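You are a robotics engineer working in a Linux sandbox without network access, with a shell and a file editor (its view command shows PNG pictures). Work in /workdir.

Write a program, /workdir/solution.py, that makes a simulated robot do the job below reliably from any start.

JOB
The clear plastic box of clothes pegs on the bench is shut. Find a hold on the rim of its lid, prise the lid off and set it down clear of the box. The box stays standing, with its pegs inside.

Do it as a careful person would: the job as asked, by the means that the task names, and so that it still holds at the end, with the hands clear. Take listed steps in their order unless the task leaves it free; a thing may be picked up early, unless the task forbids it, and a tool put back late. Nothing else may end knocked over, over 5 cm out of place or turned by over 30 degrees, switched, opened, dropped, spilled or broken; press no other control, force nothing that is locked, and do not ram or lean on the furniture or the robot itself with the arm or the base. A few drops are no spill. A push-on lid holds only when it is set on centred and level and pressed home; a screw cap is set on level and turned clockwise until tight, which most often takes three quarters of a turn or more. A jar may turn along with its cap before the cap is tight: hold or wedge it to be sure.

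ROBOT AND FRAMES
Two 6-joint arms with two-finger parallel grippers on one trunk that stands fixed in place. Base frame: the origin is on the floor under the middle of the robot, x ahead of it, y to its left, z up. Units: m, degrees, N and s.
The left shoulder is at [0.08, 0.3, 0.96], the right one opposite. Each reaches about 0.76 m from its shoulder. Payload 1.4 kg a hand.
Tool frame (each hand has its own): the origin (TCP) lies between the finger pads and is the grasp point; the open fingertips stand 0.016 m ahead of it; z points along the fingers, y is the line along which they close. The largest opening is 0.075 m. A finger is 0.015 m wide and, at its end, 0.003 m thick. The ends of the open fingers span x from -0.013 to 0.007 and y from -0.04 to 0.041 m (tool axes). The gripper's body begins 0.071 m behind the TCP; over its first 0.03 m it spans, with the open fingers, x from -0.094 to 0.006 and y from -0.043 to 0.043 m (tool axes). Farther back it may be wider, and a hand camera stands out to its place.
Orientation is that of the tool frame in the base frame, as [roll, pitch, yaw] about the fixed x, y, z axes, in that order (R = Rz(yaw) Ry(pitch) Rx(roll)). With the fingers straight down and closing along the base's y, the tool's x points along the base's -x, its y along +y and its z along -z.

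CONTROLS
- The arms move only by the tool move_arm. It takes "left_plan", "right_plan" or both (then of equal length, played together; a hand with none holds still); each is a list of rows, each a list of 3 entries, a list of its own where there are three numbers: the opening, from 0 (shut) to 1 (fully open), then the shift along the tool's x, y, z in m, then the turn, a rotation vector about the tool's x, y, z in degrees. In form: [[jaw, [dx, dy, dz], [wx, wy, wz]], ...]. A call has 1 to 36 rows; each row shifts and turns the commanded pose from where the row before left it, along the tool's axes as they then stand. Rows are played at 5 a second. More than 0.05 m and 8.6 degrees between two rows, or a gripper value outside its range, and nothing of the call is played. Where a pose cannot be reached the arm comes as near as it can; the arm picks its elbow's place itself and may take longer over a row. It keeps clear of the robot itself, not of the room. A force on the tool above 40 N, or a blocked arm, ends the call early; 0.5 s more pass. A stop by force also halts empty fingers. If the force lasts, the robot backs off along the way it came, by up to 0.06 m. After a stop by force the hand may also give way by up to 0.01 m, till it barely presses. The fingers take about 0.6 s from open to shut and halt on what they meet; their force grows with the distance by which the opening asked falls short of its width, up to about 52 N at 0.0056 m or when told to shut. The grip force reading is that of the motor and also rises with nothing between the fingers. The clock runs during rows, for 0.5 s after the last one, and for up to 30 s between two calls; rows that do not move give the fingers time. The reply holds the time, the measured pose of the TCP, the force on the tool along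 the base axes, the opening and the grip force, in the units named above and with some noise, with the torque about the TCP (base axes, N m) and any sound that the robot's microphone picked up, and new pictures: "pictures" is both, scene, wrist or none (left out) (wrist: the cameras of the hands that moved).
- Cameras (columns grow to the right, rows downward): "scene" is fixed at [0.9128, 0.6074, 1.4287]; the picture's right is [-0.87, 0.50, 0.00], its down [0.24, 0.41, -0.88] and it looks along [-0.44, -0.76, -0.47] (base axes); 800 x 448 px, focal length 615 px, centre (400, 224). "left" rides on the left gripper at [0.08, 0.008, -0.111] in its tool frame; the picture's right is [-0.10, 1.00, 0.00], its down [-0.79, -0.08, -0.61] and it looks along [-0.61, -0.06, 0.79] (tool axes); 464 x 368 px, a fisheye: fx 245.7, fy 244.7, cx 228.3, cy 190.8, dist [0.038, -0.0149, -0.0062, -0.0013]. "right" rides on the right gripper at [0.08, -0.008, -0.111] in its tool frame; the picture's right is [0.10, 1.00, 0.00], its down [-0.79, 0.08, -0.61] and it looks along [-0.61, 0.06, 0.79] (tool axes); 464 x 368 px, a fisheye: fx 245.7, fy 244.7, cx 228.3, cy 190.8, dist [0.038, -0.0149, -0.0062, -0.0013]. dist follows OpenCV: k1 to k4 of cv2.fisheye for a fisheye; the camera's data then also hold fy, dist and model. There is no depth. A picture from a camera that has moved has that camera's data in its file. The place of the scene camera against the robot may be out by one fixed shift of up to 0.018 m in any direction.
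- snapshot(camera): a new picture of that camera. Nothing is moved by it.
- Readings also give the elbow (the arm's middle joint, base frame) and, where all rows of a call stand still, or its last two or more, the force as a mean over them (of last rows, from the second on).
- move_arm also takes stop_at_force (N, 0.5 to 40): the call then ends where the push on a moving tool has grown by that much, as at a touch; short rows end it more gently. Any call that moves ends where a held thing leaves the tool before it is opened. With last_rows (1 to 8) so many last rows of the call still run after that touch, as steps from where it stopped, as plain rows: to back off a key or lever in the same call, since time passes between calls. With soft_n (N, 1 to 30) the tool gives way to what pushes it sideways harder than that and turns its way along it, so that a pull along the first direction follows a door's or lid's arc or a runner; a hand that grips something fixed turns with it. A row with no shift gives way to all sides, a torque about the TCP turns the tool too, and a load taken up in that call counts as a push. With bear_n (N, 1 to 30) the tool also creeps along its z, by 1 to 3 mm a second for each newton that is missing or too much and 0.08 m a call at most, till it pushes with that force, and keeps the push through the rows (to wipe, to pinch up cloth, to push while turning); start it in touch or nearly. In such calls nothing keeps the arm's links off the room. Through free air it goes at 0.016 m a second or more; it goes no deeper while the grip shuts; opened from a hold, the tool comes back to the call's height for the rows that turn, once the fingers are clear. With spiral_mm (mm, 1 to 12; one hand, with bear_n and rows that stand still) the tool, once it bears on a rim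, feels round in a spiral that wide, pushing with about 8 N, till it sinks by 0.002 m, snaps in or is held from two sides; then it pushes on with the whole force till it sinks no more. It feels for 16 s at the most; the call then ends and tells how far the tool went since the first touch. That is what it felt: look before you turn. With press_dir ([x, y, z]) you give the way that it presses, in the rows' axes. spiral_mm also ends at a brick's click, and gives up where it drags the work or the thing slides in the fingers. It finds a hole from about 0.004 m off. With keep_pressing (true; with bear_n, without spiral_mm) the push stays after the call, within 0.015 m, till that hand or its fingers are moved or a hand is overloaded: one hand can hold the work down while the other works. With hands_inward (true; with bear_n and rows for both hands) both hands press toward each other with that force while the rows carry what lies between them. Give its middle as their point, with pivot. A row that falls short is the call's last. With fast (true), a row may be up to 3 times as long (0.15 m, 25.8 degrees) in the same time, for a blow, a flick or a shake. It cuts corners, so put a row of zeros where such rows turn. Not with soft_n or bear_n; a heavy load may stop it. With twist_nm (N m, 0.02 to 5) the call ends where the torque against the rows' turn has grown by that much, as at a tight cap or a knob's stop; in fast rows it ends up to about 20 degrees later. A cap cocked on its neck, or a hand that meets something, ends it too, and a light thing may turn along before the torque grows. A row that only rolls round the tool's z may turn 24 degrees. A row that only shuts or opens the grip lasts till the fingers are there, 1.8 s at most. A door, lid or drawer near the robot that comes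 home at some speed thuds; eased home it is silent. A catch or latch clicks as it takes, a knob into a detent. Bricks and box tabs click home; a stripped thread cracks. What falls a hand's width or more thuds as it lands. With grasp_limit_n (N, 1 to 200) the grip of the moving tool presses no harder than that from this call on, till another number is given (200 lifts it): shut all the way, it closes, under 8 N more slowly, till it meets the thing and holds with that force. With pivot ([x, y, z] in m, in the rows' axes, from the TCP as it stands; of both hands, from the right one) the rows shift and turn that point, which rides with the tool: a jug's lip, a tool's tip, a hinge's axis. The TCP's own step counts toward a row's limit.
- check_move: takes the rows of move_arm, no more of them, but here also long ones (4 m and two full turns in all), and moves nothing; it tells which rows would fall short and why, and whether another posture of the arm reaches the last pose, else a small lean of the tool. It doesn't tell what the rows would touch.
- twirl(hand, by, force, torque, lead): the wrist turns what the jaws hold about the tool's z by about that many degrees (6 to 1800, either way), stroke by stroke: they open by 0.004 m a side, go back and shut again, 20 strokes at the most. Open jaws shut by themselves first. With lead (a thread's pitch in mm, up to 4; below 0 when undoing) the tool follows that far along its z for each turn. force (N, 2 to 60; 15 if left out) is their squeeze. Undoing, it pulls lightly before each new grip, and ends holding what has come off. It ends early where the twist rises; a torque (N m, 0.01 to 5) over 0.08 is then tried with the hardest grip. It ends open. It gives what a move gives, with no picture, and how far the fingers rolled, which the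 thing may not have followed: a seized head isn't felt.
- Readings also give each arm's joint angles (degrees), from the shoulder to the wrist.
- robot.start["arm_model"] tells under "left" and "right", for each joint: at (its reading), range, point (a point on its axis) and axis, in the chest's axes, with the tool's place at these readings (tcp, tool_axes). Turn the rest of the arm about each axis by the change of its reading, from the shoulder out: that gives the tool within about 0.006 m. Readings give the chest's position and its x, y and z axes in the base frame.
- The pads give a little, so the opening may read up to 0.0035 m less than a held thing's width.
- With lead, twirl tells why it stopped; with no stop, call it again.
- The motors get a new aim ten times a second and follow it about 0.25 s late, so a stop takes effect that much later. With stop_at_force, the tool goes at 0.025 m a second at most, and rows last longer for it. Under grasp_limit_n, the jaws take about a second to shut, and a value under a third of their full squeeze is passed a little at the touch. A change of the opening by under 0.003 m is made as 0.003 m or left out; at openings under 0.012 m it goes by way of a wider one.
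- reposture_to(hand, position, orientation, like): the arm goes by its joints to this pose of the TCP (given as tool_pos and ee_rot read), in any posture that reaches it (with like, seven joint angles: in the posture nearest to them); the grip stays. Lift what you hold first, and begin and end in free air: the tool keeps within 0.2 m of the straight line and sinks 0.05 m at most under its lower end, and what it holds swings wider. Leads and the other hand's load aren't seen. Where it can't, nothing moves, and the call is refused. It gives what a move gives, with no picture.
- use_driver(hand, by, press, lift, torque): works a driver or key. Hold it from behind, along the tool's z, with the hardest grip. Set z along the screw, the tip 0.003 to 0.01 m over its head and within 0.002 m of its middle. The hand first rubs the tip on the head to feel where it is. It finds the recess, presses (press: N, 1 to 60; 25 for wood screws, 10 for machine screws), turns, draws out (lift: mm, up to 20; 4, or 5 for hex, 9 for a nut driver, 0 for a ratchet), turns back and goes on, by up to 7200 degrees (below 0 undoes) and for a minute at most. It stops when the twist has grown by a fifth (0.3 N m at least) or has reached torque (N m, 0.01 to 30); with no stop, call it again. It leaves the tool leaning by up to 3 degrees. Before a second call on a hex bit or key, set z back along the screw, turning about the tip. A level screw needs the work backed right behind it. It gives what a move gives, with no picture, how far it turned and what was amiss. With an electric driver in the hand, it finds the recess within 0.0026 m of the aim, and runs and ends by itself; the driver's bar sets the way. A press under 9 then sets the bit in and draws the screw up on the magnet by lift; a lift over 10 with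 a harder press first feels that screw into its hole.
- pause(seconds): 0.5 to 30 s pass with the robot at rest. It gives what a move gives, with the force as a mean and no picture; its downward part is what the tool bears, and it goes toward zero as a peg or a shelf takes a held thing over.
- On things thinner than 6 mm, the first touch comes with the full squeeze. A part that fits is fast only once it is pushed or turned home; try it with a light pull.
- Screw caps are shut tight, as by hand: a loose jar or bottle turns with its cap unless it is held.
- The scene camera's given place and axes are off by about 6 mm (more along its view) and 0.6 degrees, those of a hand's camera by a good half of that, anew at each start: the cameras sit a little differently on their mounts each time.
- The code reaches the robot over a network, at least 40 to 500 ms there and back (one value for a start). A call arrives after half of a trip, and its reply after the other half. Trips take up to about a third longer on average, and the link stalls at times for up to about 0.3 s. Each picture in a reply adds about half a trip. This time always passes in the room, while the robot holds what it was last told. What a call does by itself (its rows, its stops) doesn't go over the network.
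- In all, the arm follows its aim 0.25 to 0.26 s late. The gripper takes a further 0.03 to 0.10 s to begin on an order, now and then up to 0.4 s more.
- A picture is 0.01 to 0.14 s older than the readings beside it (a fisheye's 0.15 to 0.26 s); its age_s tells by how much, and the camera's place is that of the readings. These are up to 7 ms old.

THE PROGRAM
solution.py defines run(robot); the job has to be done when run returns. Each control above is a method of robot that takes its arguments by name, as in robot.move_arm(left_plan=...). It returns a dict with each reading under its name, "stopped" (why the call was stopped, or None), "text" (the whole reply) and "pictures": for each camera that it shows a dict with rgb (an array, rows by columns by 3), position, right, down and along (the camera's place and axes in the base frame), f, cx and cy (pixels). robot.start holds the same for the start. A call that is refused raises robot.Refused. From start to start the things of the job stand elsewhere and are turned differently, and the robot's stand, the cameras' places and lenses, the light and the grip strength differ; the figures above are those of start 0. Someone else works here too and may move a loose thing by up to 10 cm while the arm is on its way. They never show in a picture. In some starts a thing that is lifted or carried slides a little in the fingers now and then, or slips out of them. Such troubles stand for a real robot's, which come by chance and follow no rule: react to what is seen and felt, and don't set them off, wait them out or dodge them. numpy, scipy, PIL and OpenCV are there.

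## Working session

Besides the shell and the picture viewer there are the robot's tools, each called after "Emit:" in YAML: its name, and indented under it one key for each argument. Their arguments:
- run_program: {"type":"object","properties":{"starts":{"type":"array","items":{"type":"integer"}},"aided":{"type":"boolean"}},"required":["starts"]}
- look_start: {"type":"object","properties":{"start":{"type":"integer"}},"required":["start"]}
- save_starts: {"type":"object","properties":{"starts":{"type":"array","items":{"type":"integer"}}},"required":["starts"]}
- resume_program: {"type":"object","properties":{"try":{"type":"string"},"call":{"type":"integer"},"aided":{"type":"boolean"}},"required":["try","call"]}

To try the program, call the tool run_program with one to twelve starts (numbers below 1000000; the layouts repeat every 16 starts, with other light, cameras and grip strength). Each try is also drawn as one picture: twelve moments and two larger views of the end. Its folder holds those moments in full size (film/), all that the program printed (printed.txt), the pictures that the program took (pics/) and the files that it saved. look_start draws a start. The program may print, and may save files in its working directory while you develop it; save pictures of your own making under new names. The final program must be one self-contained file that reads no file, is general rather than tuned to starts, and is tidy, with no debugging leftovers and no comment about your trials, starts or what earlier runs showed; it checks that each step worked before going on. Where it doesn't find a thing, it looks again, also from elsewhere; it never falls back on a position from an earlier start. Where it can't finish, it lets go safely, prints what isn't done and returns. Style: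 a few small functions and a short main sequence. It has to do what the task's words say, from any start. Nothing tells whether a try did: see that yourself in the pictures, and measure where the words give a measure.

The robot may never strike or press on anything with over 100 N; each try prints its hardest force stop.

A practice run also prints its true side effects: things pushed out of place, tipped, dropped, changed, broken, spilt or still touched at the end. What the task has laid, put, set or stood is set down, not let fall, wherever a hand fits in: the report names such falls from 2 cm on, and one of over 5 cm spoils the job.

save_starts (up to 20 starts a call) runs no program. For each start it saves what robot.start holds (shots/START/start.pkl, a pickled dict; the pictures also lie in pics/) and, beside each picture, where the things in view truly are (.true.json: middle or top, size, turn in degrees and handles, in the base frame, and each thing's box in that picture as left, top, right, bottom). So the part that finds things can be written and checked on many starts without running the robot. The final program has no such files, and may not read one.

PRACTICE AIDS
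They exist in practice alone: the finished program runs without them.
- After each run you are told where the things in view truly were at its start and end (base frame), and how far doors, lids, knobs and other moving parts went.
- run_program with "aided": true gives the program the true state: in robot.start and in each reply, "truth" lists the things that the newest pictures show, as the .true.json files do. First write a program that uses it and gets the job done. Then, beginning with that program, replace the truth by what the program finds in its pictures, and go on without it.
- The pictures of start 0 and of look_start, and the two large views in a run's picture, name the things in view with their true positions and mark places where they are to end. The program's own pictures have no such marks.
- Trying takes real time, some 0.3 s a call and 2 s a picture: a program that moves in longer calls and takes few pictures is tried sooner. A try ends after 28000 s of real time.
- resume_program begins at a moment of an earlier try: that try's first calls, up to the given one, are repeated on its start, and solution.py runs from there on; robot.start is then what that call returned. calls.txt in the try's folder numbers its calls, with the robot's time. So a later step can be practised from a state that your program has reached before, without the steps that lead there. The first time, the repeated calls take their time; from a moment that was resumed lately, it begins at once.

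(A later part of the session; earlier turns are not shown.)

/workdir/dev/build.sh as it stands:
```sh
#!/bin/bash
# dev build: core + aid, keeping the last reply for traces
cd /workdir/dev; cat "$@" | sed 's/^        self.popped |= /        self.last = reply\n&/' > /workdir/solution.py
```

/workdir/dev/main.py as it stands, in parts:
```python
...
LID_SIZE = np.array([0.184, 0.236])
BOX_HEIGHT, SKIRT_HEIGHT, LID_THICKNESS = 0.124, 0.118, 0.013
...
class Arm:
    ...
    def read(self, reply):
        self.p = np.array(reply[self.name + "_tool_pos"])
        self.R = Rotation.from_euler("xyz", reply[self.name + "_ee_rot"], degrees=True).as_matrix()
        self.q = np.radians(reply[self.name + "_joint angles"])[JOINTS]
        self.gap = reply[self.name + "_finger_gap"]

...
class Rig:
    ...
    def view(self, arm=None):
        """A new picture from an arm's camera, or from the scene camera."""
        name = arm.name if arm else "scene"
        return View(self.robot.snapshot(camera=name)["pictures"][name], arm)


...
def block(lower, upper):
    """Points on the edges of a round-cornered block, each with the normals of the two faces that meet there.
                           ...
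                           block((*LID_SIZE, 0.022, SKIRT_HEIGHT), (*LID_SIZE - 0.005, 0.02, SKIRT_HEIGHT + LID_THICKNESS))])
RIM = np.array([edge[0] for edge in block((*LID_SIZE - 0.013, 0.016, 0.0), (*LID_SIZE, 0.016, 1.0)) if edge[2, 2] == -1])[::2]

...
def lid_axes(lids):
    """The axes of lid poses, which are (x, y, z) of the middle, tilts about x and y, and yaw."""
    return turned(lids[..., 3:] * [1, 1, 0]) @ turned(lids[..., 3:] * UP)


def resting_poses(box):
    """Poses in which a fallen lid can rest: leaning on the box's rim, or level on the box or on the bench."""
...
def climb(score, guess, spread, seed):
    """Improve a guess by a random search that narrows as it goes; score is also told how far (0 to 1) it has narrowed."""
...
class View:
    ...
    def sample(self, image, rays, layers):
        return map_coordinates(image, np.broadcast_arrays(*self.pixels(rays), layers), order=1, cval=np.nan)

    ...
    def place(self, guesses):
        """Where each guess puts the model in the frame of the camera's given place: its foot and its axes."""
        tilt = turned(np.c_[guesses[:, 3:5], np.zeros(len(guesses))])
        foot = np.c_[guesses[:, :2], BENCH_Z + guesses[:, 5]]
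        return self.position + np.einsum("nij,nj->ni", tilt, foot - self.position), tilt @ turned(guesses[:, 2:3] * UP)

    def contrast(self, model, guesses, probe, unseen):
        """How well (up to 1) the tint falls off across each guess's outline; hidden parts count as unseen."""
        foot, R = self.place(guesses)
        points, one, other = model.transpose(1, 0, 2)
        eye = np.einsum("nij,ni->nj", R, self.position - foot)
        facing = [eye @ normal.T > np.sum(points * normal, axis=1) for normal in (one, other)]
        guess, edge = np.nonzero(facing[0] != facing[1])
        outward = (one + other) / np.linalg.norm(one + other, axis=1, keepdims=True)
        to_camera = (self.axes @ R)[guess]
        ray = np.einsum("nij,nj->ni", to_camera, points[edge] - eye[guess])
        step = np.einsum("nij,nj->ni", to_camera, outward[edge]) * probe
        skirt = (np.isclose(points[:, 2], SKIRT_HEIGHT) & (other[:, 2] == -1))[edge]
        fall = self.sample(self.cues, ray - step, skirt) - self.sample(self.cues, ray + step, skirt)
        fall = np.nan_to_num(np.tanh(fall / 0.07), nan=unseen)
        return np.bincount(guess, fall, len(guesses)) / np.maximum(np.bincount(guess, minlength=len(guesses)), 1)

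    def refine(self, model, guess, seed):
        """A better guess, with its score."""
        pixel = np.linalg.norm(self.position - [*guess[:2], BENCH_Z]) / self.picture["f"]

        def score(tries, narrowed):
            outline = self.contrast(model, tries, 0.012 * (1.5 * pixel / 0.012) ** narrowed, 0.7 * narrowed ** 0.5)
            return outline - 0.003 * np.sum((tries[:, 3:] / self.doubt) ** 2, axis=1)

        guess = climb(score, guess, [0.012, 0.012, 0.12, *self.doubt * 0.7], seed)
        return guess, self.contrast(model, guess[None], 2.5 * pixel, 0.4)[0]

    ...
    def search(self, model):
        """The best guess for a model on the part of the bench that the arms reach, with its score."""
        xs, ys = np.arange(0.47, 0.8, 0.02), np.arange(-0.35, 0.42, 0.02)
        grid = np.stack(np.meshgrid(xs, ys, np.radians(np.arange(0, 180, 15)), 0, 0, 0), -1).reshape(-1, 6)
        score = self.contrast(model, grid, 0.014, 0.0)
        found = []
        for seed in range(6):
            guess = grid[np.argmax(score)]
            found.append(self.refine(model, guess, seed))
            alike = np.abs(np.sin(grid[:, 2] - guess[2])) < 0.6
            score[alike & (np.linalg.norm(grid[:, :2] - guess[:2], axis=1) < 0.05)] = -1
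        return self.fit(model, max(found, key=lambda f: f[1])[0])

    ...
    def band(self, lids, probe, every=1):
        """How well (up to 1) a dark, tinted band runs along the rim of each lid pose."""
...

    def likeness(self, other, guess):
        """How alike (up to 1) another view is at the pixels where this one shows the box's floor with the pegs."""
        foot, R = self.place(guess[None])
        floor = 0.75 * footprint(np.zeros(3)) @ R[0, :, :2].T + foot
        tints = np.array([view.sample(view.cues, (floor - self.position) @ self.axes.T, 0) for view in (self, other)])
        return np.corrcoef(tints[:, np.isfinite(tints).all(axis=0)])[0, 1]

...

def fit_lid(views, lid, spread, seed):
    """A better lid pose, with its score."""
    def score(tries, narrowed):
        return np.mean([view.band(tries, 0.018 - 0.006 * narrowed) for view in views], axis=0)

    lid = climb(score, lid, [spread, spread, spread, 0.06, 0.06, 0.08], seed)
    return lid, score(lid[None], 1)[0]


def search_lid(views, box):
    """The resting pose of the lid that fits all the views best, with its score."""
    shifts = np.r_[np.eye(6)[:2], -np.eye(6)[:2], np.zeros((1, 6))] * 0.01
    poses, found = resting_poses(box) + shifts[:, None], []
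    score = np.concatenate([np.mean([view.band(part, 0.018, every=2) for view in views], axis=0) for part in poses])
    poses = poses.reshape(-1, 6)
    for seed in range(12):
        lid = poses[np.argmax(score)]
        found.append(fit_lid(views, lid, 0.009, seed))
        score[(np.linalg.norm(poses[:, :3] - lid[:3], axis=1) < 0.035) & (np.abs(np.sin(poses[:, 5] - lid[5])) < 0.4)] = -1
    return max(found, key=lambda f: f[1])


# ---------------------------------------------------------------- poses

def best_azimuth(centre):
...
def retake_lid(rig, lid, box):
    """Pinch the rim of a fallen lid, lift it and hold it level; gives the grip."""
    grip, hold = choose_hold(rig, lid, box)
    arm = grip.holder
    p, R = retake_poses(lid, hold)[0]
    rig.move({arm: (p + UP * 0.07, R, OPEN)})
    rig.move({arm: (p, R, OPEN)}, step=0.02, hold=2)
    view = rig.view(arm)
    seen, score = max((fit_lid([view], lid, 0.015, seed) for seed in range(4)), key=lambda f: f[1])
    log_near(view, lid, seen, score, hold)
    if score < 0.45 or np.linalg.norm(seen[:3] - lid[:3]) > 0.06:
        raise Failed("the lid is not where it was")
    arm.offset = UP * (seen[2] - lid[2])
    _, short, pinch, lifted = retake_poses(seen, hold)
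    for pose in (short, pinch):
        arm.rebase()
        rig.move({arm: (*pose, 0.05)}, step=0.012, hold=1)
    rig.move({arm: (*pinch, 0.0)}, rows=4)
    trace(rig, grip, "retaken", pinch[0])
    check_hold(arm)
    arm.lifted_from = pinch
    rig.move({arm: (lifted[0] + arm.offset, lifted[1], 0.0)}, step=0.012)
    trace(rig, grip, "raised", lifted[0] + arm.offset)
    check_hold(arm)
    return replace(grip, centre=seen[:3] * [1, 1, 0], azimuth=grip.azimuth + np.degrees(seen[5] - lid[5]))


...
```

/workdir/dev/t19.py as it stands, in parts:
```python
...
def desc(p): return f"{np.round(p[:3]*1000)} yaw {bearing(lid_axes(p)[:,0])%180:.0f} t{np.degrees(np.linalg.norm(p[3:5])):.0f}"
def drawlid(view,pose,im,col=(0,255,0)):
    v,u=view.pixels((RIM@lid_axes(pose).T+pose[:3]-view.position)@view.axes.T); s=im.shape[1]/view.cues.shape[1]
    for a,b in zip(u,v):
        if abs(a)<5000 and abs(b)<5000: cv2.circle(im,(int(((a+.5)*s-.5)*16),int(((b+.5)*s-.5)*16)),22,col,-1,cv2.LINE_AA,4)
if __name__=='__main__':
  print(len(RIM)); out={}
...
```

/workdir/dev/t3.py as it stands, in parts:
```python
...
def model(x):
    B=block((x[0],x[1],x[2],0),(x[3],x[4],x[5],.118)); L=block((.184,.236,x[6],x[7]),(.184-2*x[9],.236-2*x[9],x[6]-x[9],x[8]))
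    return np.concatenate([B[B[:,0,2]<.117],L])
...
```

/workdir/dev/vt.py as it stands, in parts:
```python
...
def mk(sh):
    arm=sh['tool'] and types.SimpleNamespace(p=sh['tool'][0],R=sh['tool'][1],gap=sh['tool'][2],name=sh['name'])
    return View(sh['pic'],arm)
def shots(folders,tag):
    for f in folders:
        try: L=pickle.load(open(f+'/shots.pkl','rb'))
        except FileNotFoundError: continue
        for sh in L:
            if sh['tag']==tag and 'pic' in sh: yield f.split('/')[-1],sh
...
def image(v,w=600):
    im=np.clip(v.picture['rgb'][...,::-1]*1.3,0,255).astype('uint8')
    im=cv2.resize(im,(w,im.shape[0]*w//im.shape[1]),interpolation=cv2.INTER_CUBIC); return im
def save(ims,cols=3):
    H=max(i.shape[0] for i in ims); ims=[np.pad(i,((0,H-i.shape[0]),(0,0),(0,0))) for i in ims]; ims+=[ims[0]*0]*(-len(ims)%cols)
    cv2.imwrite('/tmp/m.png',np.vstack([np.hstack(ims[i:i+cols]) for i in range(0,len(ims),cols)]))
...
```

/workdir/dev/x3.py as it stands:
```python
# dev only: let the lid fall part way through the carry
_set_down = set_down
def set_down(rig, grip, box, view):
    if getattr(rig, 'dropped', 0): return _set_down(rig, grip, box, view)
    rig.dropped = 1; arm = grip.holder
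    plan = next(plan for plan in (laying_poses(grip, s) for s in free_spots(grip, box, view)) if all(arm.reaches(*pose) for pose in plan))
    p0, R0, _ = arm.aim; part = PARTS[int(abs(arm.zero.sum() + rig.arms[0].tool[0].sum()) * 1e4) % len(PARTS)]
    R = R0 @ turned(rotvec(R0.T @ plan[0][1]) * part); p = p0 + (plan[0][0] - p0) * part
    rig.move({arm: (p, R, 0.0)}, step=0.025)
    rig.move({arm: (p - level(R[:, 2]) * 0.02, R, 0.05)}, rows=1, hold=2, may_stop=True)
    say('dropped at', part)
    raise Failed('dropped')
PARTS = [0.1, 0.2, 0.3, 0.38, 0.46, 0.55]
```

View /tmp/m.png

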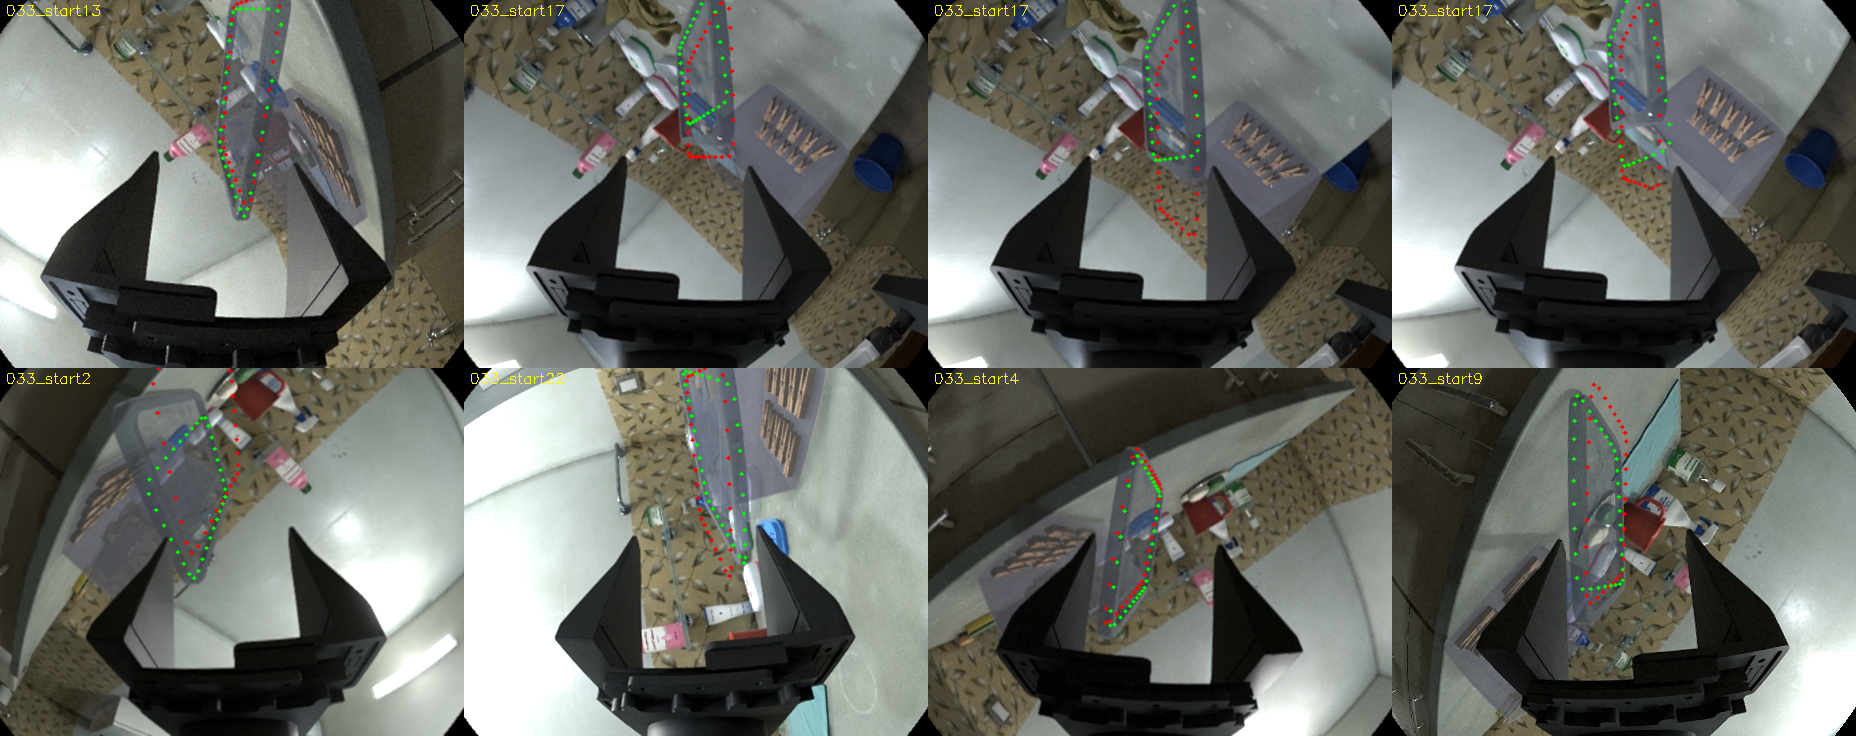

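```bash
cd /workdir && cat > dev/t27.py <<'EOF'
from t19 import *
LID = block((*LID_SIZE, 0.022, -LID_THICKNESS/2), (*LID_SIZE - 0.005, 0.02, LID_THICKNESS/2))
def outline(self, model, foot, R, probe, unseen, layer):
    points, one, other = model.transpose(1, 0, 2)
    eye = np.einsum("nij,ni->nj", R, self.position - foot)
    facing = [eye @ normal.T > np.sum(points * normal, axis=1) for normal in (one, other)]
    guess, edge = np.nonzero(facing[0] != facing[1])
    outward = (one + other) / np.linalg.norm(one + other, axis=1, keepdims=True)
    to_camera = (self.axes @ R)[guess]
    ray = np.einsum("nij,nj->ni", to_camera, points[edge] - eye[guess])
    step = np.einsum("nij,nj->ni", to_camera, outward[edge]) * probe
    fall = self.sample(self.cues, ray - step, layer) - self.sample(self.cues, ray + step, layer)
    fall = np.nan_to_num(np.tanh(fall / 0.07), nan=unseen)
    return np.bincount(guess, fall, len(foot)) / np.maximum(np.bincount(guess, minlength=len(foot)), 1)
def close_fit(view, lid, seed, wb, wp, layer):
    doubt=np.array([.02,.02,.02,.1,.1,.1])
    def score(tries, narrowed):
        o=outline(view, LID, tries[:, :3], lid_axes(tries), 0.012*(0.002/0.012)**narrowed, 0.5*narrowed**.5, layer)
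        return o + wb*view.band(tries, 0.018-0.006*narrowed) - wp*np.sum(((tries-lid)/doubt)**2,axis=1)
    g=climb(score, lid, doubt*.8, seed)
    return g, score(g[None],1)[0], outline(view, LID, g[None, :3], lid_axes(g[None]), 0.003,0.4,layer)[0]
if __name__=='__main__':
    wb,wp,layer=float(sys.argv[2]),float(sys.argv[3]),int(sys.argv[4]); ims=[]; last=None
    for f,sh in shots(sorted(glob.glob('runs/'+sys.argv[1]+'_*')),'near'):
        if f==last and '17' not in f: continue
        last=f; v=mk(sh); t=time.time()
        res=sorted([close_fit(v,sh['lid'],s,wb,wp,layer) for s in range(4)],key=lambda r:-r[1]); T=sh['truth'].get('lid')
        print(f[4:],'%.1fs'%(time.time()-t),desc(res[0][0]),'s',np.round([r[1] for r in res],2),'o %.2f'%res[0][2],'sd',np.round(np.std([r[0][:3] for r in res],0)*1000),'true',T and (np.round(np.array(T['centre'])*1000),T['yaw']%180,T['tilt']))
        im=image(v,464); drawlid(v,res[0][0],im); cv2.putText(im,f,(5,15),0,.5,(0,255,255),1); ims.append(im)
    save(ims[:8],4)
EOF
for a in "0.3 0.005 2" "0 0.005 0" "0 0.005 2"; do echo $a; python3 dev/t27.py 033 $a; done
```

```text
0.3 0.005 2
start13 0.7s [580. -25. 920.] yaw 2 t40 s [1.04 1.04 1.03 1.02] o 0.83 sd [1. 2. 1.] true (array([585., -25., 915.]), 1.0, 40)
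start17 0.7s [ 744. -123.  905.] yaw 143 t43 s [0.88 0.87 0.87 0.83] o 0.77 sd [7. 7. 5.] true (array([ 741., -128.,  903.]), 144.0, 43)
start17 0.7s [768. -91. 884.] yaw 51 t46 s [0.81 0.81 0.81 0.81] o 0.79 sd [0. 0. 0.] true (array([ 741., -128.,  903.]), 144.0, 43)
start17 0.7s [ 735. -107.  912.] yaw 55 t44 s [0.68 0.68 0.67 0.67] o 0.57 sd [5. 3. 4.] true (array([ 741., -128.,  903.]), 144.0, 43)
start2 0.7s [557. 236. 908.] yaw 108 t63 s [0.97 0.97 0.97 0.94] o 0.85 sd [1. 0. 1.] true (array([549., 242., 916.]), 101.0, 57)
start22 0.7s [629.  35. 950.] yaw 125 t8 s [0.87 0.87 0.87 0.86] o 0.71 sd [0. 0. 0.] true (array([607.,  43., 963.]), 122.0, 5)
start4 0.7s [532.  33. 914.] yaw 113 t51 s [0.95 0.94 0.94 0.94] o 0.81 sd [0. 0. 0.] true (array([529.,  30., 909.]), 107.0, 50)
start9 0.7s [595. 385. 902.] yaw 178 t37 s [1.03 1.03 1.03 1.03] o 0.90 sd [0. 0. 0.] true (array([593., 387., 906.]), 178.0, 33)
0 0.005 0
start13 0.6s [582. -25. 920.] yaw 1 t41 s [0.67 0.67 0.67 0.67] o 0.72 sd [0. 0. 0.] true (array([585., -25., 915.]), 1.0, 40)
start17 0.6s [ 744. -120.  906.] yaw 138 t43 s [0.61 0.61 0.6  0.6 ] o 0.70 sd [0. 1. 0.] true (array([ 741., -128.,  903.]), 144.0, 43)
start17 0.6s [770. -87. 883.] yaw 48 t44 s [0.49 0.49 0.49 0.49] o 0.68 sd [0. 0. 0.] true (array([ 741., -128.,  903.]), 144.0, 43)
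start17 0.6s [718. -91. 912.] yaw 59 t30 s [0.38 0.38 0.38 0.38] o 0.47 sd [0. 1. 0.] true (array([ 741., -128.,  903.]), 144.0, 43)
start2 0.6s [556. 235. 910.] yaw 103 t62 s [0.64 0.64 0.41 0.38] o 0.77 sd [20.  8. 13.] true (array([549., 242., 916.]), 101.0, 57)
start22 0.5s [616.  50. 949.] yaw 121 t10 s [0.62 0.62 0.62 0.62] o 0.67 sd [0. 0. 0.] true (array([607.,  43., 963.]), 122.0, 5)
start4 0.6s [526.  31. 918.] yaw 107 t51 s [0.71 0.71 0.71 0.71] o 0.78 sd [0. 0. 0.] true (array([529.,  30., 909.]), 107.0, 50)
start9 0.6s [596. 385. 903.] yaw 178 t37 s [0.75 0.75 0.75 0.75] o 0.83 sd [0. 0. 0.] true (array([593., 387., 906.]), 178.0, 33)
0 0.005 2
start13 0.6s [579. -25. 920.] yaw 2 t41 s [0.82 0.82 0.82 0.81] o 0.83 sd [1. 0. 0.] true (array([585., -25., 915.]), 1.0, 40)
start17 0.7s [ 750. -116.  901.] yaw 146 t43 s [0.73 0.73 0.73 0.73] o 0.78 sd [0. 0. 0.] true (array([ 741., -128.,  903.]), 144.0, 43)
start17 0.7s [769. -88. 884.] yaw 50 t45 s [0.65 0.65 0.65 0.65] o 0.82 sd [0. 0. 0.] true (array([ 741., -128.,  903.]), 144.0, 43)
start17 0.7s [ 726. -113.  919.] yaw 54 t43 s [0.55 0.55 0.55 0.55] o 0.57 sd [0. 0. 0.] true (array([ 741., -128.,  903.]), 144.0, 43)
start2 0.7s [556. 236. 908.] yaw 107 t63 s [0.74 0.74 0.74 0.73] o 0.85 sd [0. 0. 1.] true (array([549., 242., 916.]), 101.0, 57)
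start22 0.7s [628.  35. 951.] yaw 127 t7 s [0.71 0.71 0.67 0.67] o 0.74 sd [1. 0. 1.] true (array([607.,  43., 963.]), 122.0, 5)
start4 0.7s [533.  34. 914.] yaw 113 t51 s [0.75 0.75 0.74 0.74] o 0.81 sd [0. 0. 0.] true (array([529.,  30., 909.]), 107.0, 50)
start9 0.7s [595. 385. 902.] yaw 178 t37 s [0.87 0.87 0.87 0.87] o 0.90 sd [0. 0. 0.] true (array([593., 387., 906.]), 178.0, 33)
```

View /tmp/m.png

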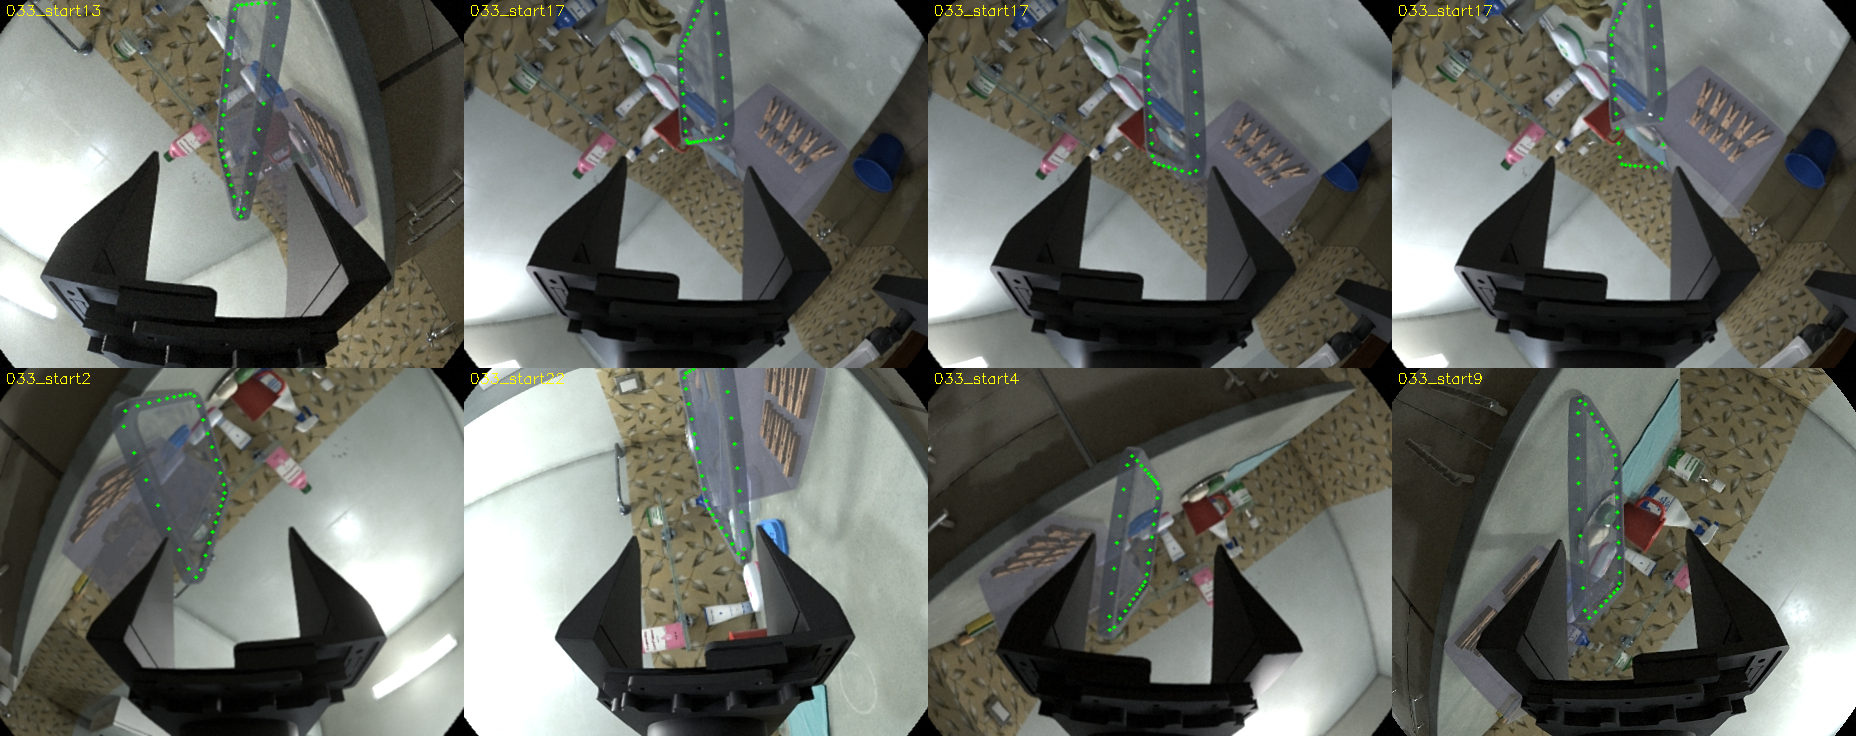

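```bash
cd /workdir && python3 dev/t27.py 033 0.4 0.005 0; python3 dev/t27.py 033 0.6 0.008 0
```

```text
start13 0.6s [581. -24. 921.] yaw 1 t40 s [0.96 0.96 0.96 0.95] o 0.71 sd [3. 3. 1.] true (array([585., -25., 915.]), 1.0, 40)
start17 0.6s [ 741. -131.  906.] yaw 142 t45 s [0.83 0.83 0.83 0.82] o 0.70 sd [2. 4. 1.] true (array([ 741., -128.,  903.]), 144.0, 43)
start17 0.6s [767. -91. 885.] yaw 51 t46 s [0.7 0.7 0.7 0.7] o 0.64 sd [0. 0. 0.] true (array([ 741., -128.,  903.]), 144.0, 43)
start17 0.6s [ 734. -110.  914.] yaw 55 t45 s [0.62 0.62 0.62 0.59] o 0.47 sd [2. 0. 1.] true (array([ 741., -128.,  903.]), 144.0, 43)
start2 0.6s [555. 235. 910.] yaw 102 t62 s [0.96 0.96 0.96 0.64] o 0.76 sd [21.  3.  7.] true (array([549., 242., 916.]), 101.0, 57)
start22 0.6s [618.  37. 953.] yaw 128 t7 s [0.86 0.82 0.82 0.82] o 0.65 sd [4. 1. 1.] true (array([607.,  43., 963.]), 122.0, 5)
start4 0.6s [529.  32. 917.] yaw 108 t51 s [0.99 0.98 0.97 0.97] o 0.79 sd [2. 1. 1.] true (array([529.,  30., 909.]), 107.0, 50)
start9 0.6s [597. 384. 902.] yaw 178 t37 s [0.99 0.98 0.98 0.98] o 0.82 sd [0. 0. 0.] true (array([593., 387., 906.]), 178.0, 33)
start13 0.6s [575. -30. 917.] yaw 5 t41 s [1.09 1.08 1.07 1.06] o 0.69 sd [1. 1. 1.] true (array([585., -25., 915.]), 1.0, 40)
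start17 0.6s [ 746. -121.  903.] yaw 142 t43 s [0.93 0.93 0.92 0.92] o 0.68 sd [0. 0. 0.] true (array([ 741., -128.,  903.]), 144.0, 43)
start17 0.6s [ 755. -108.  893.] yaw 55 t47 s [0.8  0.8  0.8  0.79] o 0.63 sd [4. 5. 2.] true (array([ 741., -128.,  903.]), 144.0, 43)
start17 0.6s [ 730. -114.  917.] yaw 57 t45 s [0.72 0.7  0.7  0.69] o 0.45 sd [1. 2. 1.] true (array([ 741., -128.,  903.]), 144.0, 43)
start2 0.6s [555. 235. 911.] yaw 102 t62 s [1.09 0.75 0.71 0.53] o 0.76 sd [19.  9. 12.] true (array([549., 242., 916.]), 101.0, 57)
start22 0.6s [622.  38. 952.] yaw 122 t8 s [0.92 0.92 0.92 0.91] o 0.63 sd [0. 0. 0.] true (array([607.,  43., 963.]), 122.0, 5)
start4 0.6s [531.  33. 916.] yaw 108 t51 s [1.15 1.15 1.14 1.12] o 0.78 sd [2. 2. 1.] true (array([529.,  30., 909.]), 107.0, 50)
start9 0.6s [596. 384. 903.] yaw 179 t37 s [1.09 1.08 1.04 1.04] o 0.81 sd [10.  4.  6.] true (array([593., 387., 906.]), 178.0, 33)
```

```bash
cd /workdir && python3 - <<'EOF'
import re
s=open('dev/main.py').read()
def rep(a,b,n=1):
    global s
    assert s.count(a)==n,(a,s.count(a)); s=s.replace(a,b)
rep('''    def contrast(self, model, guesses, probe, unseen):
        """How well (up to 1) the tint falls off across each guess's outline; hidden parts count as unseen."""
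        foot, R = self.place(guesses)
''','''    def contrast(self, model, foot, R, probe, unseen):
        """How well (up to 1) the tint falls off across the model's outline in each place; hidden parts count as unseen."""
''')
rep("return np.bincount(guess, fall, len(guesses)) / np.maximum(np.bincount(guess, minlength=len(guesses)), 1)","return np.bincount(guess, fall, len(foot)) / np.maximum(np.bincount(guess, minlength=len(foot)), 1)")
rep("self.contrast(model, tries, 0.012","self.contrast(model, *self.place(tries), 0.012")
rep("self.contrast(model, guess[None], 2.5","self.contrast(model, *self.place(guess[None]), 2.5")
rep("self.contrast(model, grid, 0.014","self.contrast(model, *self.place(grid), 0.014")
rep('''RIM = np.array(''','''LID = block((*LID_SIZE, 0.022, -LID_THICKNESS / 2), (*LID_SIZE - 0.005, 0.02, LID_THICKNESS / 2))
RIM = np.array(''')
rep('''    def likeness(self''','''    def fit_lid(self, lid):
        """A better pose for a lid that is seen from close by, with its score."""
        doubt = np.repeat([0.02, 0.1], 3)

        def score(tries, narrowed):
            outline = self.contrast(LID, tries[:, :3], lid_axes(tries), 0.012 / 6 ** narrowed, 0.5 * narrowed ** 0.5)
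            return outline + 0.4 * self.band(tries, 0.018 - 0.006 * narrowed) - 0.005 * np.sum(((tries - lid) / doubt) ** 2, axis=1)

        fits = np.array([climb(score, lid, 0.8 * doubt, seed) for seed in range(6)])
        return max(zip(fits, score(fits, 1)), key=lambda f: f[1])

    def likeness(self''')
rep('''def fit_lid(views, lid, spread, seed):
    """A better lid pose, with its score."""
    def score(tries, narrowed):
        return np.mean([view.band(tries, 0.018 - 0.006 * narrowed) for view in views], axis=0)

    lid = climb(score, lid, [spread, spread, spread, 0.06, 0.06, 0.08], seed)
    return lid, score(lid[None], 1)[0]


def search_lid(views, box):
    """The resting pose of the lid that fits all the views best, with its score."""
    shifts = np.r_[np.eye(6)[:2], -np.eye(6)[:2], np.zeros((1, 6))] * 0.01
    poses, found = resting_poses(box) + shifts[:, None], []
    score = np.concatenate([np.mean([view.band(part, 0.018, every=2) for view in views], axis=0) for part in poses])
    poses = poses.reshape(-1, 6)
    for seed in range(12):
        lid = poses[np.argmax(score)]
        found.append(fit_lid(views, lid, 0.009, seed))
        score[(np.linalg.norm(poses[:, :3] - lid[:3], axis=1) < 0.035) & (np.abs(np.sin(poses[:, 5] - lid[5])) < 0.4)] = -1
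    return max(found, key=lambda f: f[1])
''','''def search_lid(views, box):
    """The resting pose of the lid that fits all the views best, with its score."""
    def score(tries, narrowed, every=1):
        return np.mean([view.band(tries, 0.018 - 0.006 * narrowed, every) for view in views], axis=0)

    shifts = np.r_[np.eye(6)[:2], -np.eye(6)[:2], np.zeros((1, 6))] * 0.01
    poses, fits = resting_poses(box) + shifts[:, None], []
    rough = np.concatenate([score(part, 0, every=2) for part in poses])
    poses = poses.reshape(-1, 6)
    for seed in range(12):
        lid = poses[np.argmax(rough)]
        fits.append(climb(score, lid, [0.009, 0.009, 0.009, 0.06, 0.06, 0.08], seed))
        rough[(np.linalg.norm(poses[:, :3] - lid[:3], axis=1) < 0.035) & (np.abs(np.sin(poses[:, 5] - lid[5])) < 0.4)] = -1
    return max(zip(fits, score(np.array(fits), 1)), key=lambda f: f[1])
''')
rep('''    seen, score = max((fit_lid([view], lid, 0.015, seed) for seed in range(4)), key=lambda f: f[1])
''','''    seen, score = view.fit_lid(lid)
''')
rep('''    if score < 0.45 or np.linalg.norm(seen[:3] - lid[:3]) > 0.06:
''','''    if score < 0.6:
''')
open('dev/main.py','w').write(s)
EOF
cat > /tmp/chk.py <<'EOF'
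import sys; sys.path.insert(0,'/workdir/dev')
from t19 import *
for f,sh in shots(sorted(glob.glob('runs/033_*')),'near'):
    g,s=mk(sh).fit_lid(sh['lid']); print(f,desc(g),round(s,2))
EOF
python3 /tmp/chk.py; dev/build.sh main.py aid.py x3.py
```

```text
033_start13 [581. -24. 921.] yaw 1 t40 0.96
033_start17 [ 741. -131.  906.] yaw 142 t45 0.83
033_start17 [767. -92. 885.] yaw 51 t46 0.7
033_start17 [ 744. -106.  904.] yaw 50 t44 0.63
033_start2 [555. 235. 910.] yaw 102 t62 0.96
033_start2 [557. 236. 910.] yaw 101 t62 0.96
033_start2 [559. 236. 909.] yaw 103 t62 0.97
033_start2 [602. 230. 896.] yaw 99 t62 0.63
033_start2 [556. 236. 910.] yaw 102 t62 0.95
033_start22 [618.  37. 953.] yaw 128 t7 0.86
033_start4 [529.  32. 917.] yaw 108 t51 0.99
033_start9 [597. 384. 902.] yaw 178 t37 0.99
```

```bash
cd /workdir && sed -i 's/    if score < 0.6:/    if score < 0.65:/' dev/main.py && dev/build.sh main.py aid.py x3.py && grep -n "score < 0.65" solution.py
```

```text
793:    if score < 0.65:
```

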